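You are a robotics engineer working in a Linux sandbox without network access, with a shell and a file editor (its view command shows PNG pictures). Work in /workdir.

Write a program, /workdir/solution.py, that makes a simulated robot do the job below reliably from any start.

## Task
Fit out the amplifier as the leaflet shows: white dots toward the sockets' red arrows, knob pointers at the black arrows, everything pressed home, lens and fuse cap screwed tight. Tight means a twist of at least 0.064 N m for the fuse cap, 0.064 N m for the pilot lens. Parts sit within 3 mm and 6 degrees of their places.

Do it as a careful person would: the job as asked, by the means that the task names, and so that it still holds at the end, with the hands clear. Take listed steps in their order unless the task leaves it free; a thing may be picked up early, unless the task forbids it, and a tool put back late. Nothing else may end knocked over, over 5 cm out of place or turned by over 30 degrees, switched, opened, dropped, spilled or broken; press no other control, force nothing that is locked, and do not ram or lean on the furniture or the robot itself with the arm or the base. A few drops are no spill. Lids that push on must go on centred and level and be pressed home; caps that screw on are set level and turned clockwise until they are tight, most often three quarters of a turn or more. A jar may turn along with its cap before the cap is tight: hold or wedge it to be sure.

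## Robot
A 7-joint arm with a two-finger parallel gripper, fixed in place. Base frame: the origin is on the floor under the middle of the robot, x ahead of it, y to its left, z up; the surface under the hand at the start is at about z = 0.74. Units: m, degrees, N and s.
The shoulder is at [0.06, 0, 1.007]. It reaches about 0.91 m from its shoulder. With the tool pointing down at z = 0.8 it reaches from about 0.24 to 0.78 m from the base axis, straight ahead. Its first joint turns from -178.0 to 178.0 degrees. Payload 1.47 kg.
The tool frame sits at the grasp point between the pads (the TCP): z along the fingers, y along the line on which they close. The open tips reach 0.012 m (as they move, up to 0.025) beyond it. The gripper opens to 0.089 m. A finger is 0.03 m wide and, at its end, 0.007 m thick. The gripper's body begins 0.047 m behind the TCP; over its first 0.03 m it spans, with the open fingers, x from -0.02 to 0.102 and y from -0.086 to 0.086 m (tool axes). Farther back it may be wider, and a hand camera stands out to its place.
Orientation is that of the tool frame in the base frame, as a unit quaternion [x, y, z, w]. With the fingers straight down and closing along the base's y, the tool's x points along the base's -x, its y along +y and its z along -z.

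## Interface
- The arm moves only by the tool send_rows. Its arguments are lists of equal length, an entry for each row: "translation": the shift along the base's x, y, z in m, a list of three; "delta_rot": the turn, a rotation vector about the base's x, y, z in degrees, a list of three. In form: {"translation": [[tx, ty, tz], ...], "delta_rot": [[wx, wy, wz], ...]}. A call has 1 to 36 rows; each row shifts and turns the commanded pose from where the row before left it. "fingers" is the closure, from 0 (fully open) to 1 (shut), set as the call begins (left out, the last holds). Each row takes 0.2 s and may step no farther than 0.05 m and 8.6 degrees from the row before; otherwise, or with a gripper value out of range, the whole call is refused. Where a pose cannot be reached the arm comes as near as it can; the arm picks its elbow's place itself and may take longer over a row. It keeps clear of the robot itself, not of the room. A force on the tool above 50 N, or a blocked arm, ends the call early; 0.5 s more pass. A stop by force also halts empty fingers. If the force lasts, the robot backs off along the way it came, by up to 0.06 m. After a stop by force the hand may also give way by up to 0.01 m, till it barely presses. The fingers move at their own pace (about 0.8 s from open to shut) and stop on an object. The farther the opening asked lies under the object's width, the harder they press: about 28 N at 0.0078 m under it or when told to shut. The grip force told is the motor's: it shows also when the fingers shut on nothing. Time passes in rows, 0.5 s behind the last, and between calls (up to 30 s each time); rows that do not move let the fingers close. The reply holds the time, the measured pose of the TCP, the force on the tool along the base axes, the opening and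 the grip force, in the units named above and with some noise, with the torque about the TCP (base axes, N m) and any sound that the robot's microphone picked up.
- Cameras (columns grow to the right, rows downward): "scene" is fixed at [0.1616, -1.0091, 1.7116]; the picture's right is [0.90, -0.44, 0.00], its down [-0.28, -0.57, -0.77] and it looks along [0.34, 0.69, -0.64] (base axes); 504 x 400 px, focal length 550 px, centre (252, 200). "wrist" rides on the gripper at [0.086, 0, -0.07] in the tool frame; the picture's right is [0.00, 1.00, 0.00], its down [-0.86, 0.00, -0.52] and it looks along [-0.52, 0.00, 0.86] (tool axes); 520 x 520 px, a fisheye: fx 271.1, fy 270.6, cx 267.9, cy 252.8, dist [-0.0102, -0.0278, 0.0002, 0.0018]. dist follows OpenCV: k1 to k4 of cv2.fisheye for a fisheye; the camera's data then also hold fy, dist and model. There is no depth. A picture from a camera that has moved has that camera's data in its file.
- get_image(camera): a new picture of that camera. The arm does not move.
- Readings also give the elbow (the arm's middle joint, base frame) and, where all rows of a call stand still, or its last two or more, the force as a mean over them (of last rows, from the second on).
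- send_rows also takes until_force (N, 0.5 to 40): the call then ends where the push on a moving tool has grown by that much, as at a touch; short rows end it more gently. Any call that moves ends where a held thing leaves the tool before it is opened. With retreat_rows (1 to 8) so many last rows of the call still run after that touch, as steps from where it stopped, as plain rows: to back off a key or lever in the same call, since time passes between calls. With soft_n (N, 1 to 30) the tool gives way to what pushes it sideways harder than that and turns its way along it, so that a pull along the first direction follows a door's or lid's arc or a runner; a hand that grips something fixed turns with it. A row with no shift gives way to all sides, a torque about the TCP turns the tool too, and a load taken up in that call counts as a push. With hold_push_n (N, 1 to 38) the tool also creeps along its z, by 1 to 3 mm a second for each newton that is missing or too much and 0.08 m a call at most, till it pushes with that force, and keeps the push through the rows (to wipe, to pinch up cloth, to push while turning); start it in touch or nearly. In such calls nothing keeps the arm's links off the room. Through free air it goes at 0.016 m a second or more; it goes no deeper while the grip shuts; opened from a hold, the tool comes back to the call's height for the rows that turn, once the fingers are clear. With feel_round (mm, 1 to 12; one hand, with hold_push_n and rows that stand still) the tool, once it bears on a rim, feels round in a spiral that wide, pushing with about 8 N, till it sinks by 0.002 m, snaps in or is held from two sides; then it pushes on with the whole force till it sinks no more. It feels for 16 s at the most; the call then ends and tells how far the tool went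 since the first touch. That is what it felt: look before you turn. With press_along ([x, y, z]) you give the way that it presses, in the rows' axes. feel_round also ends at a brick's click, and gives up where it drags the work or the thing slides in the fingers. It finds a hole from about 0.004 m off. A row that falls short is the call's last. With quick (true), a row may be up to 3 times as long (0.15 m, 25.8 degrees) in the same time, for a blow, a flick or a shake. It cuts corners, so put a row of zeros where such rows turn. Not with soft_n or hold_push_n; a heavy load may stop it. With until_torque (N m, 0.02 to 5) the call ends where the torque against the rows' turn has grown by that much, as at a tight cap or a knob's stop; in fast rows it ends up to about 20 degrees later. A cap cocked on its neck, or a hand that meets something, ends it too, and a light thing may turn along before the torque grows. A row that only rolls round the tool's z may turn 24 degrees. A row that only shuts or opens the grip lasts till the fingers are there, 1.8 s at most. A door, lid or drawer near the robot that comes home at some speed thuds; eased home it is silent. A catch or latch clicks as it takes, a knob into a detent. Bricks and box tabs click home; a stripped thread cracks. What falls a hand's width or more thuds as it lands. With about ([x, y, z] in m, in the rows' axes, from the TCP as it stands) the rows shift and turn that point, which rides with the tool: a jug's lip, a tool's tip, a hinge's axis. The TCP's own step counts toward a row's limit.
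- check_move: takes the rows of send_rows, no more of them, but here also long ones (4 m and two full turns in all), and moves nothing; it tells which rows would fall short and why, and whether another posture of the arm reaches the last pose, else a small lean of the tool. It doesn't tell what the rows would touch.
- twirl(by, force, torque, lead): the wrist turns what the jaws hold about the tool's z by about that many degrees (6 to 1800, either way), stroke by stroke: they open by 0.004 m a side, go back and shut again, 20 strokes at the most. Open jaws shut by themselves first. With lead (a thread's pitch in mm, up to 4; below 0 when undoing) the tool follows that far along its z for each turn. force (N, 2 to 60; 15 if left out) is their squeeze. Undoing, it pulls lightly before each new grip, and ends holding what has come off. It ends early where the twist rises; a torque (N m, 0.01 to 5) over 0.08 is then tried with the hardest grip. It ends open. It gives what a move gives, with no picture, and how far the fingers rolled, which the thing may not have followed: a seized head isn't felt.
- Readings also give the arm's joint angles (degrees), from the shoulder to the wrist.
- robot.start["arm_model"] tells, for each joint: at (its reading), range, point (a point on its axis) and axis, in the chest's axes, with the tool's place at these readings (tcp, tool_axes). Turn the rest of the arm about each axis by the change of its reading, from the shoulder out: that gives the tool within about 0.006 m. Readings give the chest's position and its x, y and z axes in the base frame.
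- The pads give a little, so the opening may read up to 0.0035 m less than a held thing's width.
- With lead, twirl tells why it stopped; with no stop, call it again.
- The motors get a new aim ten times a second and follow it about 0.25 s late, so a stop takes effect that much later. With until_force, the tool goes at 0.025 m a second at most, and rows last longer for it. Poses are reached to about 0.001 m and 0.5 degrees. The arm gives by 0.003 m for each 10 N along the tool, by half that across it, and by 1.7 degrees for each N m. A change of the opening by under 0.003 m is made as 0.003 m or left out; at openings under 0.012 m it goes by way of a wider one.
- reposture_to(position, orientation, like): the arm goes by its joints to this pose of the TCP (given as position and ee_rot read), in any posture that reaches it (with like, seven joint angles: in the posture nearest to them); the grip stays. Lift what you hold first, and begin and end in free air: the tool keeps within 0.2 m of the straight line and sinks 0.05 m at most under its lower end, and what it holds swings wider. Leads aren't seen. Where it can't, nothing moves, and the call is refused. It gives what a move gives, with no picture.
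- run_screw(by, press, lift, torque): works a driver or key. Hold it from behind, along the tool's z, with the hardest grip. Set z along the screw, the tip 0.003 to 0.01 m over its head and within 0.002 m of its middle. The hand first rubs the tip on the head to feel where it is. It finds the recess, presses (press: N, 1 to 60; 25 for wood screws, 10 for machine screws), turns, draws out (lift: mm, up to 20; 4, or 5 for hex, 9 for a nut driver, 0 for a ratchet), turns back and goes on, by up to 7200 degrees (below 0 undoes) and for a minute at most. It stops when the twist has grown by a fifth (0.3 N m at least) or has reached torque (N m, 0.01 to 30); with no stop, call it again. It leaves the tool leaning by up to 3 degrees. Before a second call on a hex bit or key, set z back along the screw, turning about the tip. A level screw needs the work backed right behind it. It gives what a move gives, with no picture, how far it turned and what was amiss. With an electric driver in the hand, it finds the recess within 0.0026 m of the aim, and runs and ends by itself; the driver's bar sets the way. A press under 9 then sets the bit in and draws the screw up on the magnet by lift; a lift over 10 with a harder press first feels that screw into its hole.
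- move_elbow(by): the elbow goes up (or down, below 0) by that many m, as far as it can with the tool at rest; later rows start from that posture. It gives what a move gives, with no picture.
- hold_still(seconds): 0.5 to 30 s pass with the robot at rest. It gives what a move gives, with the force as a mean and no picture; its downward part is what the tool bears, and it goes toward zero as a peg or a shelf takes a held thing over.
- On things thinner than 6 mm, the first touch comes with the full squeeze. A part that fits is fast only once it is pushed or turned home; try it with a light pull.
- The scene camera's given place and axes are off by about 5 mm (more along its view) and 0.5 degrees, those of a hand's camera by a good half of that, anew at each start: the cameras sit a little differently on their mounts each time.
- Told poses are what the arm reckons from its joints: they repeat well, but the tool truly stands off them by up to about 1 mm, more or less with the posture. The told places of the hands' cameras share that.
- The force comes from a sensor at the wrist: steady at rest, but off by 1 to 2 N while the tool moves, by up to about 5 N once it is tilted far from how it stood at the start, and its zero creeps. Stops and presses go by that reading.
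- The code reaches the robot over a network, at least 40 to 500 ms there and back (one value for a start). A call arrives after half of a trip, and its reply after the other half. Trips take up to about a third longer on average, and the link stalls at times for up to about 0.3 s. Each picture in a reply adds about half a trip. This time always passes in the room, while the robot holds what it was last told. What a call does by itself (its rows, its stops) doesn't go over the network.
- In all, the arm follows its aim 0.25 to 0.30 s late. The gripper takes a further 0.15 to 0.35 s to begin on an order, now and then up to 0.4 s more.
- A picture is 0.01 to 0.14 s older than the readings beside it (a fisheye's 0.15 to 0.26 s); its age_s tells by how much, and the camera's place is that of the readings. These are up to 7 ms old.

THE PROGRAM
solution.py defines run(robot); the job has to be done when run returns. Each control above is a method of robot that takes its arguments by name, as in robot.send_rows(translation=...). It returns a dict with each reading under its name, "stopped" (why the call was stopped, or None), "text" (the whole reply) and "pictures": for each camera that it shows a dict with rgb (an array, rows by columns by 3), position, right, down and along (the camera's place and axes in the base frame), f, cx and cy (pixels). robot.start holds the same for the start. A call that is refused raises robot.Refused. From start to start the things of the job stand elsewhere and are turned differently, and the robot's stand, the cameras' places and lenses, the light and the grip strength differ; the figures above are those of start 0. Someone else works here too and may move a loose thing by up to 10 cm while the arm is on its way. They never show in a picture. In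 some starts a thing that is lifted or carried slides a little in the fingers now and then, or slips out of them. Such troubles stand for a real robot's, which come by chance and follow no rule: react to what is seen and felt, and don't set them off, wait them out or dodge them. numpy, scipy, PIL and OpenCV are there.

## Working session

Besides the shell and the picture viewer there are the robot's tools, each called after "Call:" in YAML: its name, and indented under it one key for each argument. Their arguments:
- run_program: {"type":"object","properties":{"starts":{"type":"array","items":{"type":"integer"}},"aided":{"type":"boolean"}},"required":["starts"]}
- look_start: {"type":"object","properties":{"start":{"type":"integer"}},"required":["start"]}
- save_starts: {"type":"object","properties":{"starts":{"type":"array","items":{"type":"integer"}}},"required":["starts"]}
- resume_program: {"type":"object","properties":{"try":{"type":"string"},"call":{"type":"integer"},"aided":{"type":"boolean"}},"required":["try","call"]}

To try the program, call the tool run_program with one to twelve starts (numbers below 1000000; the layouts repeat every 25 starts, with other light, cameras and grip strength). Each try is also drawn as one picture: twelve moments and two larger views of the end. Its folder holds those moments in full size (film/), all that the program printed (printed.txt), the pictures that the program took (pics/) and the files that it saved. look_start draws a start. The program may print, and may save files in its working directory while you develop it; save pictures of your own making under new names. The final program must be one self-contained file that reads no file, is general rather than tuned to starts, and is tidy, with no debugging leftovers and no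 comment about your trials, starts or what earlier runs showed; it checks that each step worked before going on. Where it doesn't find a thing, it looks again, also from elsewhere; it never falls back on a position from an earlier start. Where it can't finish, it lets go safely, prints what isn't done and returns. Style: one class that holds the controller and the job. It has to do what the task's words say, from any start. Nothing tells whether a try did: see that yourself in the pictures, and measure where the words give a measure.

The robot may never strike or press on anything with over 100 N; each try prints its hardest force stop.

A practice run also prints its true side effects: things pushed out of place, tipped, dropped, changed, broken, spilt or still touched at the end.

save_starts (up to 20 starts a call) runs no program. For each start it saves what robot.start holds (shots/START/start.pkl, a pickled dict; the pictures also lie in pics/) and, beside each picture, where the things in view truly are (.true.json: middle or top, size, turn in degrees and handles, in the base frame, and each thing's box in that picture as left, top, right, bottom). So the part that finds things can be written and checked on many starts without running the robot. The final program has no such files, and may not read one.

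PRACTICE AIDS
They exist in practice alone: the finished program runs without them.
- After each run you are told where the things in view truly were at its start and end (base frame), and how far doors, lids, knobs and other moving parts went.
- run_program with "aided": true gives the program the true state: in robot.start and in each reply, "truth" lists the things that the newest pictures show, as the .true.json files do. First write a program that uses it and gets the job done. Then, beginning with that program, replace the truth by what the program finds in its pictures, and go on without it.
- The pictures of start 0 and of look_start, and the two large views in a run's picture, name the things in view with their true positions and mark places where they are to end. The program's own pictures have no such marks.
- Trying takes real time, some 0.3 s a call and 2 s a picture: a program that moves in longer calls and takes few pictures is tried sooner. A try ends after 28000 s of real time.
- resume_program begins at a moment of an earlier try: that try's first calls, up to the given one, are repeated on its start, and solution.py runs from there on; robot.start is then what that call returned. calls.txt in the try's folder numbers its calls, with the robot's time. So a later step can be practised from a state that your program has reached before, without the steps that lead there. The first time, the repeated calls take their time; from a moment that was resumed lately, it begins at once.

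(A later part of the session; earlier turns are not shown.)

```bash
cd /workdir && cat src/00_head.py src/20_kit.py src/22_parts.py src/24_holds.py src/30_control.py
```

```text
"""Fits out the valve amplifier kit, step by step as its leaflet shows.

Lengths are in mm and angles in degrees; a pose is a 4 x 4 matrix in the robot's base frame.
The kit's own frame lies under the middle of the chassis, with x to its back and y to its left.
A part's own frame lies at its foot, with z along its axis.
"""
from types import SimpleNamespace

import cv2
import numpy as np
from scipy.optimize import least_squares
from scipy.spatial.transform import Rotation

X, Y, Z = np.eye(3)
STANDOFF = 50.0  # how far back the hand waits before it closes in on a part
WIDE_AIMS = ((-0.3, 0, 1), (0.1, 0, 1), (-0.25, 0.55, 1), (-0.25, -0.55, 1))
PROBES = [(1.7, 0), (-1.7, 0), (0, 1.4), (0, -1.4), (3.4, 0), (-3.4, 0), (1.7, 1.4), (-1.7, -1.4), (1.7, -1.4), (-1.7, 1.4),
          (5.1, 0), (-5.1, 0), (6.8, 0), (-6.8, 0)]  # where to try for a hole: along the pads and across them
TIGHT = 0.095  # the twist, in N m, to which the lens and the fuse cap are screwed
LEAD = 1.5  # how far they sink in a turn
HOP = 3.0  # the forfeit for laying a part down and taking it anew


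# ---------------------------------------------------------------------------------- the kit

TABLE, BOARD, PLATE, SOCKET_TOP = 740.0, 748.0, 804.0, 818.6
PANEL = (-90.05, -44.2, -153.0, 153.0)
SOCKETS = [(62, -32), (62, 32), (-8, 125), (-8, 62), (-8, -46), (-8, -100)]
BUSHES = [(-8, -11), (-8, -135)]
SHAFTS = [(-64, 120), (-64, 65), (-64, 10)]
LAMP, HOLDER = (-64, -55), (-64, -118)
RINGS = [(60, 225), (60, 300), (135, 225), (-10, -225), (60, -225), (135, -225)]
POSTS = [(13, -305), (137, -305)]
FUSE_STAND = (-75, -210)
STANDS = {"guard": pose((75, -305, BOARD)), "fuse": pose((*FUSE_STAND, BOARD + 1))}
VALVE_FOOT = 805.5

GROUND = [box(-1500, 1500, -1500, 1500, 600, TABLE), box(-110, 190, -350, 350, 700, BOARD)]
HOLDERS = ([cylinder(x, y, 14.5, BOARD, 762) for x, y in RINGS] + [cylinder(x, y, 7.5, BOARD, 774) for x, y in POSTS]
           + [cylinder(*FUSE_STAND, 7.5, BOARD, 760)])
CHASSIS = [box(-95, 95, -160, 160, BOARD, PLATE),
           box(50, 76, 75, 147, PLATE, 871), box(50, 76, -147, -75, PLATE, 871),
           box(37, 89, 83, 139, PLATE, 863), box(37, 89, -139, -83, PLATE, 863)]
FITTINGS = ([cylinder(x, y, 17.3, PLATE, SOCKET_TOP) for x, y in SOCKETS]
            + [cylinder(x, y, 7.5, PLATE, 817) for x, y in BUSHES] + [cylinder(x, y, 3.2, PLATE, 821) for x, y in SHAFTS]
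            + [cylinder(*LAMP, 6.5, PLATE, 819), cylinder(*HOLDER, 6.5, PLATE, 824)])
LEAFLET_FACE = pose((321, -267, 867)) @ turn(Y, 35.8)
LEAFLET = [(LEAFLET_FACE, np.array([10, 229, 165])), box(300, 412, -496, -38, TABLE, 850)]
BEHIND_LEAFLET = [(LEAFLET_FACE @ pose(42 * X), np.array([42, 222, 165]))]
SHIRT = [cylinder(320, 130, 92, TABLE, 812), cylinder(245, 160, 44, TABLE, 775), cylinder(320, 55, 46, TABLE, 790)]
SURROUNDINGS = LEAFLET + SHIRT + [box(-115, 85, 518, 950, TABLE, 1005), box(110, 360, 570, 950, TABLE, 830)]
LABEL = box(-108, -93, 238, 344, BOARD, BOARD + 0.3)
LEADS = box(105, 420, 392, 640, TABLE, TABLE + 4)
TABLE_TOP = (-365, 425, -605, 900)
REGIONS = [((20, 0, 0), (360, 590)), ((0, 0, 0), (95, 160))]  # where parts are sought: round the chassis and on it
SURVEYS = [[(-110, 0), (-110, 290), (160, 290), (170, 0), (150, -280), (-110, -280)],
           [(-200, 130), (-170, 430), (120, 430), (200, 140), (130, -140), (60, -430), (-200, -410), (-200, -140)]]


# Colours as seen against a neutral table: mean and spread of log brightness, log red/green and log blue/green.
COLOURS = {
    "table": [(0.00, 0.00, 0.00, 0.08, 0.014, 0.016), (-0.25, 0.005, -0.015, 0.20, 0.018, 0.022)],
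    "board": [(-0.58, 0.18, -0.15, 0.13, 0.02, 0.025), (-0.95, 0.19, -0.16, 0.27, 0.028, 0.038)],
    "plate": [(-0.66, -0.10, 0.12, 0.30, 0.03, 0.03), (-1.45, 0.04, -0.02, 0.25, 0.06, 0.06)],
    "gold": [(0.07, 0.06, -0.15, 0.20, 0.025, 0.04), (0.25, 0.01, -0.07, 0.10, 0.025, 0.06)],
    "white": [(0.12, 0.01, 0.01, 0.14, 0.02, 0.025), (-0.40, 0.04, -0.02, 0.35, 0.035, 0.04)],
    "red": [(-0.90, 1.20, 0.01, 0.22, 0.25, 0.06), (-0.50, 0.72, 0.02, 0.22, 0.24, 0.05)],
    "wine": [(-1.67, 1.30, 0.12, 0.30, 0.35, 0.08), (-1.40, 0.35, 0.03, 0.45, 0.20, 0.07)],
    "rust": [(-1.00, 0.49, -0.37, 0.27, 0.07, 0.08), (-0.67, 0.34, -0.18, 0.23, 0.07, 0.07)],
    "blue": [(-0.82, -0.34, 0.36, 0.55, 0.14, 0.09), (-0.93, -0.59, 0.51, 0.35, 0.10, 0.06)],
    "black": [(-1.10, 0.02, 0.015, 0.33, 0.028, 0.032), (-1.50, 0.08, -0.045, 0.33, 0.045, 0.05)],
    "dark": [(-2.60, 0.00, 0.00, 0.50, 0.08, 0.08), (-1.50, 0.02, 0.00, 0.45, 0.045, 0.05)],
    "grey": [(-0.68, 0.01, 0.02, 0.30, 0.025, 0.03), (-1.08, 0.08, -0.05, 0.27, 0.045, 0.045)],
    "metal": [(0.00, 0.00, 0.03, 0.28, 0.02, 0.028), (-0.48, 0.05, -0.02, 0.20, 0.045, 0.045)],
    "chrome": [(-0.22, 0.01, 0.01, 0.28, 0.03, 0.03), (-0.80, 0.15, -0.09, 0.28, 0.06, 0.08)],
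    "cream": [(0.12, 0.04, -0.07, 0.10, 0.015, 0.025), (-0.20, 0.06, -0.10, 0.22, 0.022, 0.03)],
}
MATERIALS = ["red", "rust", "blue", "wine", "black", "dark", "grey", "metal", "chrome", "cream", "white", "any"]


def round_kind(name, count, key, bands, outline):
    """A part that is round about its axis.

    A band (z0, r0, z1, r1, material) is a strip of its coloured surface, listed from the foot's middle outward
    and up; the outline's corners (z, r) give its silhouette and, as cylinders, the room that it takes.
    """
    height, radius = outline[-1][0], max(r for _, r in outline)
    pitch, spots, edges = max(radius / 3.6, 2), [], []
    for z0, r0, z1, r1, material in bands:
        length = np.hypot(z1 - z0, r1 - r0)
        rows = max(1, round(length / pitch))
        for t in (np.arange(rows) + 0.5) / rows:
            z, r = z0 + t * (z1 - z0), r0 + t * (r1 - r0)
            count_round = 2 * max(2, round(np.pi * r / pitch))
            for out in level((np.arange(count_round) + 0.5) * 360 / count_round):
                normal = ((z1 - z0) * out - (r1 - r0) * Z) / length
                if out[0] > 0 or r0 != r1:
                    area = 2 * np.pi * r * length / rows / count_round
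                    spots.append((*(r * out + z * Z), *normal, area, MATERIALS.index(material)))
    for (z0, r0), (z1, r1) in zip(outline, outline[1:]):
        length = np.hypot(z1 - z0, r1 - r0)
        if z1 - z0 > 0.9 * length > 0 and r0 > 0.7 * radius:
            rows = max(1, round(length / 6))
            edges += [(0, side * (r0 + t * (r1 - r0)), z0 + t * (z1 - z0), 0, side * (r1 - r0) / length, 1,
                       1, 0, 0, 1, 0, 0, length / rows) for t in (np.arange(rows) + 0.5) / rows for side in (-1, 1)]
    for z0, r0, z1, r1, _ in bands:
        if r0 == r1 > 0.7 * radius:
            edges += [(*(r0 * out + z * Z), *np.cross(Z, out), *out, 0, 0, end, np.pi * r0 / 8)
                      for z, end in ((z0, -1), (z1, 1)) for out in level(np.arange(11.0, 360, 22.5))]
    solids = [cylinder(0, 0, max(r0, r1), z0, z1) for (z0, r0), (z1, r1) in zip(outline, outline[1:]) if z1 > z0]
    stations = [(z0 + t * (z1 - z0), r0 + t * (r1 - r0)) for (z0, r0), (z1, r1) in zip(outline, outline[1:])
                if z1 > z0 for t in np.linspace(0, 1, 2 + int((z1 - z0) / 14))]
    skin = np.array([r * out + z * Z for z, r in stations for out in level(np.arange(0.0, 360, 45))])
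    return SimpleNamespace(name=name, count=count, key=key, round=True, keyed=outline[0][1] < radius / 2, standing=None,
                           height=height, radius=radius, show=min(1.3 * radius, 28), least=0.4, dot=22,
                           spots=np.array(spots), edges=np.array(edges), solids=solids, skin=skin)


def valve_kind(name, count, colour, base, glass, anode):
    (shoulder, radius), (top, crown) = glass[-2:]
    bands = [(4, 9, base[0] - 1, 9, "any"), (base[0], 10, base[0], 15.3, colour), (base[0], 15.3, base[1], 15.3, colour),
             (anode[0], 6, anode[1], 6, "grey"), (shoulder, radius - 1, top - 2, crown + 1, "grey"), (top - 2, crown + 1, top, 0, "grey")]
    return round_kind(name, count, colour, bands, [(0, 4), (3, 4), (3, 10), (base[0], 10), (base[0], 15.3), (base[1], 15.3)] + glass)


def collar(kind, bands):
    """The well coloured bands round a valve's white dot, as a kind of their own."""
    kind.collar = round_kind(kind.name, 0, kind.key, bands, [(z, r) for z0, r, z1, _, _ in bands for z in (z0, z1)])


def standing_shield():
    """A standing shield's side mirrors the table; its lid with the dark hole is what shows."""
    kind = round_kind("shield", 0, "dark", [(0, 19.5, 77, 19.5, "any"), (78, 19, 78, 7.5, "metal"), (78, 5, 78, 0, "dark")],
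                      [(0, 19.5), (78, 19.5)])
    kind.spots = kind.spots[kind.spots[:, 5] > 0.5]
    kind.spots[:, 6] *= np.where(kind.spots[:, 7] == MATERIALS.index("dark"), 8, 0.4)
    hole = [(*(5.8 * out + 78 * Z), *np.cross(Z, out), *Z, *Z, 8) for out in level(np.arange(0.0, 360, 22.5))]
    kind.edges, kind.show = np.vstack([kind.edges[kind.edges[:, 2] > 40], hole]), 78
    return kind


def guard_kind():
    def rod(a, b, width, material="black"):
        length = np.linalg.norm(np.subtract(b, a))
        rows = round(length / 9)
        return [(*(a + t * np.subtract(b, a)), 0, 0, 0, width * length / rows, MATERIALS.index(material))
                for t in (np.arange(rows) + 0.5) / rows]

    spots, edges = [], []
    for side in (-1, 1):
        for dx, dy in ((2.6, 0), (-2.6, 0), (0, 2.6), (0, -2.6)):
            spots += rod((62 * side + dx, dy, 0), (62 * side + dx, dy, 99), 4)
        spots += rod((-52, 21 * side, 52), (52, 21 * side, 52), 4) + rod((-67, 21 * side, 100), (67, 21 * side, 100), 4)
        for x in range(-50, 51, 10):
            spots += rod((x, 21 * side, 54), (x, 21 * side, 99), 1.5)
        edges += [(x, 22 * side, 101, 1, 0, 0, 0, 0, 1, 0, side, 0, 8) for x in range(-64, 65, 8)]
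        edges += [(68 * side, y, 101, 0, 1, 0, 0, 0, 1, side, 0, 0, 6) for y in range(-18, 19, 6)]
    spots += [(x, y, 101, 0, 0, 1, 100, MATERIALS.index("grey")) for x in range(-63, 64, 9) for y in (-17, -6, 6, 17)]
    solids = [cylinder(x, 0, 4, 0, 99) for x in (-62, 62)] + [box(-68, 68, -22, 22, 98, 101), box(-52, 52, -22, 22, 50, 99)]
    skin = [(x, 0, z) for x in (-62, 62) for z in range(0, 99, 11)] + [
        (x, y, z) for y in (-22, 22) for z, end in ((50, 52), (67, 52), (84, 52), (101, 68)) for x in np.linspace(-end, end, 9)]
    return SimpleNamespace(name="guard", count=1, key="black", round=False, keyed=False, standing=None,
                           height=101, radius=70, show=28, least=0.5,
                           spots=np.array(spots), edges=np.array(edges), solids=solids, skin=np.array(skin, float))


GUARD = guard_kind()
RECTIFIER = valve_kind("rectifier", 1, "rust", (12, 32), [(32, 15), (50, 18.5), (82, 18.5), (88, 17.5), (99, 8)], (40, 81))
PREAMP = valve_kind("preamp valve", 2, "red", (13, 33.5), [(33.5, 14), (60, 14), (70, 7)], (41, 52))
POWER = valve_kind("power valve", 2, "black", (13, 33.5), [(33.5, 14.8), (80, 14.6), (90, 7)], (41, 73))
CAPACITOR = round_kind("capacitor", 1, "blue", [
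    (4, 9, 12, 9, "any"), (13, 10, 13, 15.3, "black"), (13, 15.3, 24.5, 15.3, "black"), (24.5, 16.4, 80, 16.4, "blue"),
    (80, 16.4, 80, 13, "blue"), (80, 13, 80, 0, "metal")],
    [(0, 4), (3, 4), (3, 10), (13, 10), (13, 15.3), (24.5, 15.3), (24.5, 16.4), (80, 16.4)])
SHIELD = round_kind("shield", 2, "metal", [
    (0, 0, 0, 18, "grey"), (0, 19.5, 77, 19.5, "metal"), (78, 19, 78, 5, "metal"), (78, 4, 78, 0, "dark")], [(0, 19.5), (78, 19.5)])
KNOB = round_kind("knob", 3, "cream", [
    (0, 0, 0, 11.6, "cream"), (0, 11.6, 17, 11.6, "cream"), (17, 11.6, 17, 0, "cream")], [(0, 11.6), (17, 11.6)])
CAP = round_kind("fuse cap", 1, "black", [
    (0, 0, 0, 10.4, "black"), (0, 10.4, 23, 10.4, "black"), (24, 10.4, 24, 5.5, "black"), (24, 5, 24, 0, "white")],
    [(0, 10.4), (24, 10.4)])
LENS = round_kind("lens", 1, "red", [
    (0, 0, 0, 7, "wine"), (0, 7.5, 0, 10.4, "metal"), (0, 10.4, 12, 10.4, "chrome"), (12, 10.4, 12, 8.6, "metal"),
    (12, 8.6, 17, 6, "red"), (17, 6, 19, 0, "red")], [(0, 10.4), (12, 10.4), (12, 8.6), (17, 6), (19, 2)])
FUSE = round_kind("fuse", 1, "metal", [
    (0, 3, 6, 3, "chrome"), (6, 2.8, 26, 2.8, "any"), (26, 3, 32, 3, "chrome"), (32, 3, 32, 0, "metal")], [(0, 3), (32, 3)])
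SHIELD.standing, SHIELD.least, KNOB.least, CAPACITOR.dot = standing_shield(), 0.3, 0.3, 19
collar(RECTIFIER, [(13, 15.3, 31, 15.3, "rust")])
collar(PREAMP, [(14, 15.3, 32.5, 15.3, "red")])
collar(POWER, [(14, 15.3, 32.5, 15.3, "black")])
collar(CAPACITOR, [(14, 15.3, 24.5, 15.3, "black"), (24.5, 16.4, 50, 16.4, "blue")])
KINDS = [GUARD, CAPACITOR, PREAMP, RECTIFIER, SHIELD, KNOB, POWER, CAP, LENS, FUSE]



def middle(kind, at):
    return apply(at, kind.height / 2 * Z)


def upturned(kind, at):
    """The pose of a part that lies in the same place with its ends swapped."""
    return at @ pose(kind.height * Z) @ turn(X, 180)


def find_holds(kind, width, opening, frame, marks, enough, anchors, pitches, pads):
    """Tool poses in a part's frame that close the fingers along a frame's y, their widths and their forfeits.

    The marks in that frame's x-z plane are where the pads can bear; so many of them are enough for a firm hold.
    An anchor comes to lie on the pads so far aside of their middle and so deep behind their tips.
    """
    anchor, pitch, flip, pad = grid(range(len(anchors)), pitches, (0, 180), range(len(pads)))
    corner = np.where(np.sin(np.radians(2 * pitch + 1)) * (90 - flip) > 0, 1, -1)
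    side, depth = np.array(pads)[pad.astype(int)].T
    tip = fingertips(width)
    tools = (pose(np.array(anchors)[anchor.astype(int)]) @ turn(Y, 180 + pitch) @ turn(Z, flip)
             @ pose(np.stack([-corner * side, 0 * side, depth - tip], -1)))
    x, _, z = np.moveaxis(apply(invert(tools), marks), -1, 0)
    bearing = np.clip(np.min([15 - np.abs(x), tip - z - width / 25, z - tip + 36], 0) / min(4, width / 4), 0, 1)
    firm = bearing.sum(1) / enough
    tools = frame @ tools
    lever = np.linalg.norm(apply(tools, (0, 0, tip - 10)) - 0.55 * kind.height * Z, axis=1)
    forfeits = (4 * np.maximum(1 - firm, 0) + lever / 70 + np.abs(side) / 25 + np.maximum(5 - depth, 0) * (width > 10)
                + 2 * np.maximum(-clearance(tools, hand_balls(width), kind.solids) - 0.8, 0))
    keep = (firm > 0.55) & (clearance(tools, hand_balls(opening), kind.solids) > 1) & (
        (side == 0) | (pitch % 90 > 0) | ((pitch == 0) & (kind in (CAP, LENS))))
    return tools[keep], np.full(keep.sum(), width), forfeits[keep]


def grips(opening, rolls, *found):
    """A set of holds, how far the fingers open for them, and the turns of the part that leave it as it is."""
    holds, widths, forfeits = (np.concatenate(column) for column in zip(*found))
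    return SimpleNamespace(opening=opening, rolls=rolls, holds=holds, widths=widths, forfeits=forfeits)


def resting(kind, turns):
    """The poses in which a part, turned so, rests on a floor with its middle over the origin."""
    poses = turns @ pose(-kind.height / 2 * Z)
    return pose(-apply(poses, kind.skin)[..., 2].min(-1)[..., None] * Z) @ poses


def set_handling(kind, width, barrel, anchors, tilt):
    """Adds to a round kind the poses in which it lies and the ways to hold it.

    The usual holds are firm ones on its barrel. The spare ones, shallow or near its ends, get it out of tight places.
    """
    def holds(across, span, enough, anchors, pitches, pads):
        marks = np.outer(np.arange(*span), Z)
        return find_holds(kind, across, opening, np.eye(4), marks, enough, np.outer(anchors, Z), pitches, pads)

    kind.anchors, kind.width, opening = anchors, width, width + (8 if width > 10 else 12)
    pads = PADS + [(-7, 7), (-10, 5), (0, 5)] * (kind.height < 30) + [(0, 2), (13, 1.5)] * (width < 10)
    enough = min(19, 0.65 * (barrel[1] - barrel[0]))
    kind.usual = grips(opening, turn(Z, np.arange(0, 360, 15)), holds(width, barrel, enough, anchors, np.arange(0, 181, 15), pads))
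    kind.spares = [grips(opening, turn(Z, np.arange(0, 360, 7.5)), *(
        holds(across, span, 0.55 * enough, np.arange(span[0] - 7, span[1] + 8, 6), np.arange(30, 151, 15), SPARE_PADS)
        for across, span in [(width, barrel)] + [(30.6, (13, 33))] * (kind in (RECTIFIER, PREAMP))))]
    kind.rests = resting(kind, turn(Z, np.arange(0, 360, 30)) @ turn(Y, -tilt))
    if kind in (KNOB, CAP, LENS):
        kind.rests = pose(7 * Z) @ kind.rests  # so that a finger's corner may reach below them


def set_guard_handling(kind):
    """The guard is held across its barred sides or between its top and its lower rails; as a last resort by a leg."""
    def holds(step, pads):
        x, z = grid(np.arange(-50, 51, 5), np.arange(52, 101, 4))
        sides = find_holds(kind, 44, 60, np.eye(4), np.stack([x, 0 * x, z], -1), 20,
                           [(x, 0, z) for x in np.arange(-40, 41, 4 * step) for z in (76, 88)], np.arange(-120, 121, 15), pads)
        x, z = grid(np.arange(-51, 52), (-21, 21))
        rails = find_holds(kind, 51, 60, pose((0, 0, 75.5)) @ turn(X, 90), np.stack([x, 0 * x, z], -1), 19,
                           [(x, 0, z) for x in np.arange(-30, 31, 3 * step) for z in (-18, 18)], np.arange(0, 360, 15), pads)
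        return grips(60, rolls, sides, rails)

    rolls = turn(Z, np.array([0, 180]))
    legs = [find_holds(kind, 8, 24, pose(62 * X) @ turn(Z, roll), np.outer(np.arange(99), Z), 24, np.outer((16, 25, 32), Z),
                       np.arange(30, 151, 15), PADS[:2]) for roll in range(0, 360, 20)]
    kind.usual, kind.spares = holds(5, PADS), [holds(2, [(0, 5), (0, 20), (10, 4)]), grips(24, rolls, *legs)]
    kind.rests = resting(kind, (turn(Z, np.arange(0, 360, 30))[:, None] @ np.array([turn(X, 90), turn(Y, 90)])).reshape(-1, 4, 4))


PADS, SPARE_PADS = [(0, 8), (0, 14), (7, 7), (10, 5)], [(0, 3.5), (0, 5), (0, 8), (10, 4)]
set_handling(RECTIFIER, 37, (50, 85), (62, 72), 86)
set_handling(CAPACITOR, 32.8, (25, 80), (38, 52, 66), 90)
set_handling(PREAMP, 28, (34, 61), (40, 50), 93)
set_handling(POWER, 29.6, (14, 81), (30, 52, 68), 91)
set_handling(SHIELD, 39, (0, 78), (20, 42, 64), 90)
set_handling(KNOB, 23.2, (0, 17), (6, 10.5, 13), 90)
set_handling(CAP, 20.8, (0, 24), (12, 17), 90)
set_handling(LENS, 20.8, (0, 12), (6, 9.8), 75)
set_handling(FUSE, 6, (14, 32), (27,), 90)
set_guard_handling(GUARD)


class AmplifierJob:
    """The controller and the job."""

    def __init__(self, robot):
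        self.robot = robot
        self.reading = robot.start
        self.shoulder = 1000 * np.array(robot.start["chest position"]) + [60, 0, 0]
        self.aim = self.tool()
        self.opening = 1000 * robot.start["grip_width"]
        self.mount = invert(self.tool()) @ self.camera_pose(robot.start["pictures"]["wrist"])
        self.eye = np.eye(4)
        self.bench = self.amp = None
        self.parts = [SimpleNamespace(kind=kind, at=None, last=None, fitted=False, nudges=[], failed=[], doubts=[])
                      for kind in KINDS for _ in range(kind.count)]
        self.bare = np.zeros((0, 3))
        self.white = np.full(3, 180.0)
        self.held = self.in_hand = self.held_width = self.hop = None
        self.heard = set()
        self.load = np.zeros((0, 4))

    # ------------------------------------------------------------------------------ readings and moves

    def tool(self):
        return pose(1000 * np.array(self.reading["position"]), Rotation.from_quat(self.reading["ee_rot"]).as_matrix())

    def joints(self):
        return np.array(self.reading["joint angles"], float)

    def width(self):
        return 1000 * self.reading["grip_width"]

    def note(self, reading):
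        """Keeps a reply and the sounds in it; tells whether its call was stopped on the way."""
        self.reading = reading
        for line in reading["text"].splitlines():
            if line.startswith("heard"):
                self.heard.update(sound for sound in ("snap", "pop") if sound in line)
        return bool(reading["stopped"])

    def rest(self, seconds=0.5):
        self.note(self.robot.hold_still(seconds=seconds))
        return np.array(self.reading["force"])

    def move(self, goal, step=20.0, still=0, **options):
        """Goes straight to the goal; tells whether the call was stopped on the way."""
        shift = (goal - self.aim)[:3, 3]
        rotation = Rotation.from_matrix(goal[:3, :3] @ self.aim[:3, :3].T).as_rotvec(degrees=True)
        count = int(np.clip(np.ceil(max(np.linalg.norm(shift) / step, np.linalg.norm(rotation) / 6)), 1, 36 - still))
        shares = np.minimum(np.arange(1, count + still + 1) / count, 1)
        return self.follow(pose(self.aim[:3, 3] + np.outer(shares, shift), turn(rotation, shares)[:, :3, :3] @ self.aim[:3, :3]), **options)

    def follow(self, path, **options):
        """Goes through a list of poses, one to a row, in whole tenths of a mm and of a degree; tells whether it was stopped."""
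        shifts, turns, aim = [], [], self.aim
        for goal in path:
            shifts.append(np.round((goal - aim)[:3, 3], 1))
            turns.append(np.round(Rotation.from_matrix(goal[:3, :3] @ aim[:3, :3].T).as_rotvec(degrees=True), 1))
            aim = pose(aim[:3, 3] + shifts[-1], turn(turns[-1])[:3, :3] @ aim[:3, :3])
        stopped = self.note(self.robot.send_rows(
            translation=np.round(np.array(shifts) / 1000, 4).tolist(), delta_rot=np.array(turns).tolist(), **options))
        self.aim = self.tool() if stopped or "hold_push_n" in options else aim
        return stopped

    def shift(self, by, **options):
        return self.move(pose(by) @ self.aim, **options)

    def grip(self, opening):
        opening = float(np.clip(opening, 0, 89))
        self.move(self.aim, fingers=1 - opening / 89)
        self.opening = max(opening, min(self.width(), 89))

    # ------------------------------------------------------------------------------ planning

    def part_solids(self, *without):
        return [solid for part in self.parts if part.at is not None and not any(part is other for other in without)
                for solid in placed(part.at, part.kind.solids)]

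    def solids(self, *without):
        """Everything that the arm could hit."""
        fixed = placed(self.bench, GROUND + HOLDERS + SURROUNDINGS) + placed(self.amp, CHASSIS + FITTINGS)
        return fixed + self.part_solids(*without)

    def arm_gap(self, joints, solids, limit=20.0):
        centres, radii = arm_balls(forward(self.shoulder, joints)[1])
        return np.minimum((distance(centres, solids, limit + radii.max()) - radii).min(-1), limit)

    def postures(self, tools, solids):
        """For each tool pose the handiest posture that keeps the arm clear, and how unhandy it is."""
        joints, which = inverse(self.shoulder, tools)
        best, effort = np.zeros((len(tools), 7)), np.full(len(tools), np.inf)
        if len(joints):
            slack = np.minimum(joints - JOINT_LOW, JOINT_HIGH - joints)
            cost = (np.abs(joints - self.joints()).max(1) / 300 + (joints[:, 4] / 100) ** 2 + (joints[:, 5] < 0)
                    + np.maximum(1 - slack / 15, 0).sum(1) + np.maximum(1 - np.abs(joints[:, 5]) / 35, 0) * 2)
            cost[self.arm_gap(joints, solids) < 3] = np.inf
            order = np.argsort(-cost)
            best[which[order]], effort[which[order]] = joints[order], cost[order]
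        return best, effort

    def path_gap(self, start, end, solids):
        steps = np.linspace(start, end, int(np.abs(end - start).max() / 1.5) + 3)
        balls = np.vstack([hand_balls(self.opening), self.load])
        return np.minimum(clearance(forward(self.shoulder, steps)[0], balls, solids), self.arm_gap(steps, solids))

    def exits(self, joints):
        """Ways up from a posture, by the upper arm or first with the tool alone: a forfeit and the postures on the way."""
        tool, rise = forward(self.shoulder, joints)[0], np.eye(7)[1]
        ways = [(0, [])] + [(lift, [joints - lift * rise]) for lift in (5, 10, 16, 24, 36)]
        for other in inverse(self.shoulder, np.array([pose(70 * Z) @ tool, tool @ pose(-70 * Z)]))[0]:
            if np.abs(other - joints).max() < 35:
                ways += [(20, [other])] + [(25 + lift, [other, other - lift * rise]) for lift in (10, 24)]
        return ways

    def route(self, goal, solids):
        """Postures that lead to the goal clear of the solids, low ones before high ones."""
        start, best, arrivals = self.joints(), (-np.inf, None), self.exits(goal)
        needed = min(12.0, *(self.path_gap(end, end, solids)[0] - 0.5 for end in (start, goal)))
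        ways = [(max(a, b) + 0.3 * (a + b), up + down[::-1] + [goal]) for a, up in self.exits(start) for b, down in arrivals]
        for _, stops in sorted(ways, key=lambda way: way[0]):
            gaps = np.concatenate([self.path_gap(a, b, solids) for a, b in zip([start] + stops, stops)])
            wanted = np.minimum(19.0, needed + np.minimum(np.arange(len(gaps)), np.arange(len(gaps))[::-1]))
            margin = (gaps - wanted).min()
            if margin >= 0:
                return stops
            if margin > best[0] and gaps.min() > min(needed, 2.0):
                best = margin, stops
        if best[1] is None:
            raise RuntimeError("no clear way for the arm")
        return best[1]

    def swing(self, goal, depth=0):
        """One move by the joints, in halves where it would stray from the straight line."""
        start = self.joints()
        path = forward(self.shoulder, np.linspace(start, goal, 15))[0]
        points = path[:, :3, 3]
        direct = (np.linalg.norm(points - np.linspace(points[0], points[-1], 15), axis=1).max() < 120
                  and points[:, 2].min() > points[[0, -1], 2].min() - 30)
        if direct or depth > 2:
            try:
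                stopped = self.note(self.robot.reposture_to(
                    position=(points[-1] / 1000).tolist(), like=goal.tolist(),
                    orientation=Rotation.from_matrix(path[-1, :3, :3]).as_quat().tolist()))
            except self.robot.Refused as refusal:
                if depth > 2:
                    raise RuntimeError(f"the arm refused a move: {refusal}")
            else:
                self.aim = self.tool() if stopped else path[-1]
                if stopped:
                    raise RuntimeError(f"a move was stopped: {self.reading['stopped']}")
                return
        self.swing((start + goal) / 2, depth + 1)
        self.swing(goal, depth + 1)

    def travel(self, goal, solids):
        for stop in self.route(goal, solids):
            self.swing(stop)
```

```bash
cd /workdir && cat src/40_camera.py src/60_plan.py
```

```text
    # ------------------------------------------------------------------------------ cameras

    @staticmethod
    def camera_pose(picture):
        axes = Rotation.from_matrix(np.transpose([picture["right"], picture["down"], picture["along"]]))
        return pose(1000 * np.array(picture["position"]), axes.as_matrix())

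    def make_view(self, picture):
        """A picture with its camera's data, and a mask of the pixels that show the room."""
        rgb = np.asarray(picture["rgb"], np.float32)
        told, on_hand = self.camera_pose(picture), picture.get("model") == "fisheye"
        view = SimpleNamespace(rgb=rgb, told=told, pose=told @ self.eye if on_hand else told, fx=picture["f"],
                               fy=picture.get("fy", picture["f"]), cx=picture["cx"], cy=picture["cy"],
                               dist=picture["dist"] if on_hand else None, tool=self.tool())
        mask = np.ones(rgb.shape[:2], np.uint8)
        if on_hand:
            dark = cv2.blur(rgb.max(2), (3, 3)) < 6
            labels = cv2.connectedComponents(dark.astype(np.uint8))[1]
            corners = np.isin(labels, labels[[0, 0, -1, -1], [0, -1, 0, -1]]) & dark
            mask[cv2.dilate(corners.astype(np.uint8), np.ones((9, 9))) > 0] = 0
            for side in (-1, 1):
                inner = np.vstack([grid((-16, 16), (0, 8), (0, -20)), grid((-16, 16), (0, 13), (-21, -40))]).T
                for corner in (inner[:, :3], inner[:, 3:], np.transpose(grid((-18, 18), (0, 45), (-40, -90)))):
                    edge = (corner + [0, self.width() / 2 - 1, fingertips(self.width()) + 1]) * [1, side, 1]
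                    hull = cv2.convexHull(project(view, apply(view.tool, edge)).astype(np.int32))
                    cv2.fillConvexPoly(mask, hull, 0)
            mask[int(project(view, apply(view.tool, (20, 0, -45)))[1]) - 4:] = 0
        view.mask = mask.astype(np.float32)
        return view

    def snap(self, camera="wrist"):
        self.rest()
        return self.make_view(self.robot.get_image(camera=camera)["pictures"][camera])

    def look(self, target, reach, solids, sight=-Z, apart_from=(), spin=None, aims=((-0.3, 0, 1),)):
        """Takes a picture of the target from about that far and along about that line of sight.

        The aims are the directions from the camera, in the tool's axes, in which the target may lie.
        """
        choices = grid(np.arange(0, 360, 30), (0, 15, 30, 45), (1, 1.25, 1.6), np.arange(0, 360, 30), range(len(aims)))
        azimuth, slant, extra, roll, aim = (choice[(choices[1] > 0) | (choices[0] == 0)] for choice in choices)
        lines = (along((0, 0, 0), sight) @ turn(Z, azimuth) @ turn(Y, slant))[:, :3, 2]
        eyes = target - (reach * extra)[:, None] * lines
        tools = along(eyes, lines, level(roll)) @ invert(along(self.mount[:3, 3], np.array(aims)[aim.astype(int)]))
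        joints, cost = self.postures(tools, solids)
        cost += slant / 12 + (extra - 1) * 5 + np.maximum(lean(-tools[:, :3, 2]) - 45, 0) / 15 + 0.3 * (aim > 0)
        cost += np.where(clearance(tools, np.vstack([hand_balls(self.opening), self.load]), solids) < 15, np.inf, 0)
        rays = np.linspace(eyes, target - 45 * lines, 14, axis=1)
        cost += 0.4 * np.maximum(15 - distance(rays, solids).min(1), 0)
        for view in apart_from:
            apart = np.degrees(np.arccos(np.clip(lines @ unit(target - view.pose[:3, 3]), -1, 1)))
            cost += np.maximum(32 - apart, 0) / 4
        if spin is not None:
            cost += np.abs(wrap(joints[:, 6] - spin)) / 20
        best = np.argmin(cost)
        if not np.isfinite(cost[best]):
            raise RuntimeError("no place for the camera")
        self.travel(joints[best], solids)
        return self.snap()

    # ------------------------------------------------------------------------------ finding the kit

    @staticmethod
    def match_chassis(view, centre, radius, yaws, step):
        """The best fit of the chassis's top to a view near a place: its score and pose."""
        x, y = plan_view(np.eye(4), 96, 160, step)[..., :2].transpose(2, 0, 1)
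        model = np.tile(np.float32([75, 90, 110]), x.shape + (1,))
        model[(x > PANEL[0]) & (x < PANEL[1]) & (np.abs(y) < PANEL[3])] = 215, 200, 155
        model[(x > 37) & (x < 89) & (np.abs(np.abs(y) - 111) < 35)] = 40, 40, 42
        for sx, sy in SOCKETS:
            model[np.hypot(x - sx, y - sy) < 17] = 190, 185, 172
        model, best = cv2.GaussianBlur(model, (0, 0), 1.0), (-1.0, None)
        for yaw in yaws:
            frame = pose((centre[0], centre[1], 0)) @ turn(Z, yaw)
            pixels = project(view, plan_view(frame @ pose((0, 0, PLATE + 5)), 96 + radius, 160 + radius, step))
            plan = cv2.GaussianBlur(sample(view.rgb, pixels), (0, 0), 0.8)
            seen = cv2.matchTemplate(sample(view.mask, pixels), np.ones(x.shape, np.float32), cv2.TM_CCORR) / x.size
            score = np.where(seen > 0.6, cv2.matchTemplate(plan, model, cv2.TM_CCOEFF_NORMED), 0)
            i, j = np.unravel_index(np.argmax(score), score.shape)
            if score[i, j] > best[0]:
                best = score[i, j], frame @ pose((i * step - radius, j * step - radius, 0))
        return best

    def chassis_edges(self, view, amp, reach):
        """Rim points of the gold panel and the empty sockets, their outward normals and where the view shows them."""
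        x0, x1, y0, y1 = PANEL
        rim = [(x, y, PLATE - 0.3, side, 0, 0) for x, side in ((x0, -1), (x1, 1)) for y in np.linspace(y0 + 6, y1 - 6, 40)]
        rim += [(x, y, PLATE - 0.3, 0, side, 0) for y, side in ((y0, -1), (y1, 1)) for x in np.linspace(x0 + 5, x1 - 5, 12)]
        rim += [(*((x, y, SOCKET_TOP) + 16.35 * out), *out) for x, y in SOCKETS for out in level(np.arange(-150.0, 151, 15))]
        rim = np.array(rim)
        points, eye = apply(amp, rim[:, :3]), view.pose[:3, 3]
        pixels = project(view, points)
        tangent = unit(project(view, points + np.cross(Z, rim[:, 3:]) @ amp[:3, :3].T) - pixels)
        normal = tangent[:, ::-1] * [-1, 1]
        offsets = np.arange(-reach - 1, reach + 1.01, 0.25)
        line = pixels[:, None] + offsets[:, None] * normal[:, None]
        profile = sum(sample(view.rgb[..., :2].sum(2), line + k * tangent[:, None]) for k in (-1, 0, 1)) / 6
        fall = cv2.GaussianBlur(profile[:, :-8] - profile[:, 8:], (9, 1), 2.0)
        peak = np.clip(fall.argmax(1), 1, fall.shape[1] - 2)
        a, b, c = (fall[np.arange(len(fall)), peak + k] for k in (-1, 0, 1))
        found = offsets[peak + 4] + 0.125 * (a - c) / np.minimum(a - 2 * b + c, -1e-6)
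        blockers = placed(amp, CHASSIS[1:] + FITTINGS[6:]) + self.part_solids()
        rays = points[:, None] + np.arange(3, 150, 6)[:, None] * unit(eye - points)[:, None]
        good = ((b > 12) & (b >= a) & (b >= c) & (sample(view.mask, line).min(1) > 0.99)
                & (distance(rays, blockers).min(1) > 2) & (lean(eye - points) < 60))
        return rim[good, :3], normal[good], (pixels + found[:, None] * normal)[good]

    def register(self, views, amp, calibrate=False, height_known=True):
        """Fits the chassis's pose, and if asked the hand camera's mount, to edges in the views."""
        def unpack(v):
            return amp @ pose(v[:3] * [1, 1, not height_known]) @ turn(Z, v[3]), pose(v[5:8]) @ turn(v[8:]) if calibrate else self.eye

        def misfit(v):
            frame, eye = unpack(v)
            out = []
            for view, (rim, normal, pixels) in zip(views, edges):
                view.pose = view.told @ eye
                out.append(((project(view, apply(frame, rim)) - pixels) * normal).sum(1) + v[4])
            return np.concatenate(out + [v * stiffness])

        stiffness = np.array([0.01, 0.01, 1, 0.01, 1] + [0.3, 0.3, 0.3, 1, 1, 1] * calibrate)
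        v = np.zeros(len(stiffness))
        for reach in (10, 6, 3, 2) if calibrate else (6, 3, 2):
            frame, eye = unpack(v)
            for view in views:
                view.pose = view.told @ eye
            edges = [self.chassis_edges(view, frame, reach) for view in views]
            v = least_squares(misfit, v, loss="cauchy", f_scale=reach / 5).x
        errors = np.abs(misfit(v)[:-len(v)])
        self.dbg = errors, v
        if (errors < 1).sum() < max(30, 0.6 * len(errors)):
            raise RuntimeError("the chassis isn't seen well")
        return unpack(v)

    def find_kit(self):
        """Finds the chassis in the room, then measures it and the hand camera's mount from close by."""
        views = [self.make_view(picture) for picture in self.robot.start["pictures"].values()]
        for attempt in range(4):
            score, frame = max((self.match_chassis(view, (450, 0), 600, np.arange(0, 360, 5), 6) for view in views),
                               key=lambda match: match[0])
            self.bench = self.amp = frame
            try:
                if score > 0.6:
                    return self.measure_kit()
            except RuntimeError:
                pass
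            slab = [box(-1500, 1500, -1500, 1500, 600, 1010)]
            views = [self.look(500 * level(50.0 * (attempt - 1)) + TABLE * Z, 420, slab), self.snap("scene")]
        raise RuntimeError("the amplifier wasn't found")

    def measure_kit(self):
        solids = self.solids() + placed(self.bench, [box(-500, 500, -600, 600, 600, 865)])
        views = [self.look(apply(self.amp, (0, 0, PLATE)), 260, solids)]
        score, frame = self.match_chassis(views[0], self.amp[:2, 3], 48, heading(self.amp[:, 0]) + np.arange(-6, 7), 2)
        if score < 0.7:
            raise RuntimeError("the chassis isn't where it seemed to be")
        self.bench = self.amp = frame
        for y, sight, spin in ((60, (0.4, 0, -1), 140), (-60, (0.4, 0, -1), -140), (-60, (0, 0.4, -1), -70), (60, (0, -0.4, -1), 70)):
            views.append(self.look(apply(frame, (-20, y, PLATE)), 190, solids, frame[:3, :3] @ sight, spin=spin))
        self.bench = self.amp = frame = self.register(views, frame, calibrate=True, height_known=False)[0]
        height = self.press(apply(frame, (15, 15, PLATE)))
        if abs(height) > 5:
            raise RuntimeError("the chassis isn't as high as it seemed to be")
        self.amp, self.eye = self.register(views, pose(height * Z) @ frame, calibrate=True)
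        self.bench = self.amp
        for part in self.parts:
            part.at = self.stand(part.kind)

    # ------------------------------------------------------------------------------ planning holds

    def ease(self, tools, opening, solids):
        """How awkward it is to bring the open hand to each of the tool poses and away again; inf where it can't."""
        shape, tools = tools.shape[:-2], tools.reshape(-1, 4, 4)
        slant, balls = lean(-tools[:, :3, 2]), hand_balls(opening)
        cost, live = np.full(len(tools), np.inf), np.flatnonzero(slant < 78)
        joints = np.zeros((len(tools), 7))
        joints[live], cost[live] = self.postures(tools[live], solids)
        gap, margin = np.full(len(tools), 5.0), 3.0 * (balls[:, 2] < -30)
        for back, up in ((0, 0), (12, 0), (28, 0), (STANDOFF, 0), (0, 18), (0, 45)):
            live = np.flatnonzero(np.isfinite(cost))
            if len(live) == 0:
                break
            frames = pose(up * Z) @ tools[live] @ pose(-back * Z)
            gap[live] = np.minimum(gap[live], clearance(frames, balls + np.outer(margin, (0, 0, 0, 1)), solids, 5.0))
            cost[gap < 0.8] = np.inf
            if back + up > 40:
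                others, which = inverse(self.shoulder, frames)
                cost[np.setdiff1d(live, live[which[np.abs(others - joints[live[which]]).max(1) < 35]])] = np.inf
        return (cost + (slant / 60) ** 2 + 0.12 * (5 - gap) ** 2).reshape(shape)

    def posture(self, tool, near):
        """The posture for a tool pose that is nearest to another."""
        joints = inverse(self.shoulder, tool[None])[0]
        apart = np.abs(joints - near).max(1)
        if not (apart < 50).any():
            raise RuntimeError("a place is out of the arm's reach")
        return joints[apart.argmin()]

    def approach(self, tool, standoff, solids, opening=None):
        """Goes to the standoff pose in a posture from which the tool pose is easily reached, and sets the fingers."""
        joints, cost = self.postures(tool[None], solids)
        if not np.isfinite(cost[0]):
            raise RuntimeError("a place is out of the arm's reach")
        if opening and abs(opening - self.opening) > 1:
            self.grip(opening)
        self.travel(self.posture(standoff, joints[0]), solids)
        if opening == 0:
            self.grip(0)

    def table_spots(self, part, count):
        """Handy places on the bare table."""
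        solids = [solid for solid in self.solids(part) if solid[1][0] < 1000]
        spots = self.bare[distance(self.bare + 10 * Z, solids, 80) > 20 + part.kind.height / 2]
        reach = np.linalg.norm((spots - self.shoulder)[:, :2], axis=1)
        cost = np.abs(reach - 470) + np.linalg.norm(spots - self.amp[:3, 3] - PLATE * Z, axis=1) / 3 - distance(spots + 10 * Z, solids, 90)
        chosen = []
        for spot in spots[np.argsort(cost)]:
            if len(chosen) < count and all(np.linalg.norm(spot - other) > 130 for other in chosen):
                chosen.append(spot)
        return pose(np.reshape(chosen, (-1, 3)))

    @staticmethod
    def forfeits(part, grips):
        """What each hold forfeits, and more where one like it has gone wrong with this part."""
        return grips.forfeits + sum(1.5 * (grips.holds[:, :3, 2] @ hold[:3, 2] > 0.99) for hold in part.failed)

    def ease_of(self, grips, poses, solids):
        """The ease of every hold on a part in each of the poses."""
        return self.ease(poses[:, None] @ grips.holds, grips.opening, solids)

    @staticmethod
    def make_hop(part, grips, hold, cost, start, end, **more):
        """A hop takes a part from one pose to another in one hold."""
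        return SimpleNamespace(part=part, hold=grips.holds[hold], width=grips.widths[hold], opening=grips.opening,
                               cost=cost, start=start, end=end, **more)

    def rests(self, part):
        return (self.table_spots(part, 3)[:, None] @ part.kind.rests).reshape(-1, 4, 4)

    def plan_hop(self, part, goals, surcharges, solids):
        """The next hop that brings a part toward any of the goals, by way of the table where one hold won't do."""
        grips = part.kind.usual
        starts, rests, forfeits = part.at @ grips.rolls, self.rests(part), self.forfeits(part, grips)
        take, put, lay = (self.ease_of(grips, poses, solids) for poses in (starts, goals, rests))
        ends = put = put + surcharges
        for _ in range(2):
            onward = (lay + ends.min(0) + forfeits).min(1) + HOP
            ends = np.vstack([put, lay + onward[:, None]])
        total = take.min(0) + ends.min(0) + forfeits
        hold = total.argmin()
        end = ends[:, hold].argmin()
        return self.make_hop(part, grips, hold, total[hold], starts[take[:, hold].argmin()], np.concatenate([goals, rests])[end],
                             final=end < len(goals))

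    def plan_escape(self, part, solids):
        """The hop that brings a part out of a tight place onto the bare table, in a spare hold."""
        for grips in part.kind.spares:
            starts, rests = part.at @ grips.rolls, self.rests(part)
            take, lay = (self.ease_of(grips, poses, solids) for poses in (starts, rests))
            total = take.min(0) + lay.min(0) + self.forfeits(part, grips)
            hold = total.argmin()
            if np.isfinite(total[hold]):
                break
        start, end = starts[take[:, hold].argmin()], rests[lay[:, hold].argmin()]
        return self.make_hop(part, grips, hold, total[hold], start, end, final=False)

    def plan_screw(self, part, goal, solids):
        """The hop that sets a standing cap on its thread with room to turn it, and the angle of a stroke."""
        grips, step = part.kind.usual, 5
        clear = clearance(grips.holds, hand_balls(grips.opening), [box(-300, 300, -300, 300, -99, 0)]) > 0.8
        usable = np.flatnonzero(clear & (lean(-grips.holds[:, :3, 2]) < 31))  # a steeper hand spoils the torque reading
        holds, starts, ends = grips.holds[usable], part.at @ grips.rolls, goal @ turn(Z, np.arange(0, 360, step))
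        take, put = (self.ease(poses[:, None] @ holds, grips.opening, solids) for poses in (starts, ends))
        joints = self.postures((ends[:, None] @ holds).reshape(-1, 4, 4), solids)[0].reshape(put.shape + (7,))
        smooth = np.where(np.abs(joints - np.roll(joints, 1, 0)).max(2) < 3 * step, 0, np.inf)
        forfeits = 2 * self.forfeits(part, grips)[usable] + lean(-holds[:, :3, 2]) / 30
        worst, totals, strokes = put, [], np.arange(step, 121, step)
        for steps, stroke in enumerate(strokes, 1):
            worst = np.maximum(worst, np.roll(put, steps, 0) + np.roll(smooth, steps - 1, 0))
            totals.append(worst + forfeits + (300 / stroke if stroke >= 25 else np.inf))
        total = np.array(totals) + take.min(0)
        stroke, roll, hold = np.unravel_index(total.argmin(), total.shape)
        return self.make_hop(part, grips, usable[hold], total.min(), starts[take[:, hold].argmin()], ends[roll],
                             final=True, least=np.min(totals), stroke=float(strokes[stroke]))

    def plan_fit(self, part, goal, solids):
        """The hop that takes a standing part to its place, turned just so unless it is a shield."""
        kind, grips = part.kind, part.kind.usual
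        starts, ends = part.at @ grips.rolls, goal @ grips.rolls
        take, put = (self.ease_of(grips, poses, solids) for poses in (starts, ends))
        put += 2 * self.forfeits(part, grips) + lean(-grips.holds[:, :3, 2]) / 15
        total = put + (take.min(0) if kind is SHIELD else take)
        roll, hold = np.unravel_index(total.argmin(), total.shape)
        return self.make_hop(part, grips, hold, total.min(), starts[take[:, hold].argmin() if kind is SHIELD else roll], ends[roll],
                             final=True, least=put.min())

    def plan_nudge(self, part, solids):
        """The best way for the shut fingers to roll a lying part aside or to push it lengthways: a tool pose and a shift."""
        kind, best = part.kind, (np.inf, None, None)
        if not kind.round:
            return best[1:]
        axis, centre = unit(part.at[:3, 2] * [1, 1, 0]), middle(kind, part.at)
        crests = apply(part.at, np.outer(kind.anchors, Z)) + kind.width / 2 * Z
        options = [(crests, 28 * way, 14 * way) for way in (np.cross(Z, axis), np.cross(axis, Z))]
        options += [([centre - (kind.height / 2 + 13) * way - 5 * Z], (run + 6) * way, run * way) for way in (axis, -axis) for run in (20, 45)]
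        azimuth, slant, roll = grid(np.arange(0, 360, 45), (0, 15, 30, 45), (0, 180))
        skin = apply(along(part.at[:3, 3], part.at[:3, 2], Z), kind.skin)
        upper, tried = skin[skin[:, 2] > centre[2] - 4], [way for place, way in part.nudges if np.linalg.norm(place - centre) < 8]
        for tips, shift, travel in options:
            gaps = distance(skin + 3 * Z + np.linspace(0, 1, 5)[:, None, None] * travel, solids).min(1)
            if gaps.min() < min(gaps[0], 0) - 1 or any(way @ unit(shift) > 0.9 for way in tried):
                continue
            side = unit(shift) if tips is crests else np.cross(Z, axis)
            hands = along((0, 0, 0), -(turn(Z, azimuth) @ turn(Y, slant))[:, :3, 2], side) @ turn(Z, roll) @ pose(-fingertips(0) * Z)
            tools = (pose(tips)[:, None] @ hands).reshape(-1, 4, 4)
            cost = np.max([self.ease(pose(share * shift) @ tools, 0, solids) for share in (0, 0.5, 1)], 0) + np.tile(slant, len(tips)) / 10
            afterwards = self.ease_of(kind.usual, pose(travel) @ part.at @ kind.usual.rolls, solids).min()
            room = distance(upper + travel + 8 * Z, solids, 20).mean()
            total = cost.min() + min(afterwards, 12) - room
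            if total < best[0]:
                best = total, tools[cost.argmin()], shift
        return best[1:]

    def stands(self, part, solids, shunned):
        """Poses away from a shunned part in which a part can stand and be taken from above, and a surcharge on each hold."""
        kind, grips = part.kind, part.kind.usual
        if kind.keyed:
            places = self.bench @ pose([(x, y, BOARD + 1) for x, y in RINGS])
            column = np.array([(0, 0, z, kind.radius) for z in range(32, 130, 10)])
            places = places[clearance(places, column, self.part_solids(part)) > 3]
        else:
            places = self.table_spots(part, 3)
        if shunned is not part:
            places = places[np.linalg.norm(places[:, :3, 3] - middle(shunned.kind, shunned.at), axis=1) > 130]
        if lean(part.at[:3, 2]) < 8:
            places = places[np.linalg.norm((places - part.at)[:, :3, 3], axis=1) > 30]
        if len(places) == 0 or kind in (GUARD, FUSE):
            return self.rests(part), 0
        goals, slant = places[:, None] @ grips.rolls, lean(-grips.holds[:, :3, 2])
        onward = self.ease(goals[:, ::3, None] @ grips.holds[slant < 1], grips.opening, solids).min(2)
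        surcharges = np.minimum(onward, 4).mean(1) + np.where(np.isfinite(onward).any(1), 0, 6)
        goals, surcharges = goals.reshape(-1, 4, 4), np.repeat(surcharges, len(grips.rolls))
        if kind.height < 30:
            tipped = goals @ pose(Z) @ resting(kind, turn(Y, -28))
            goals, surcharges = np.concatenate([goals, tipped]), np.concatenate([surcharges, surcharges + 2])
        return goals, surcharges[:, None] + kind.keyed * slant / 45
```

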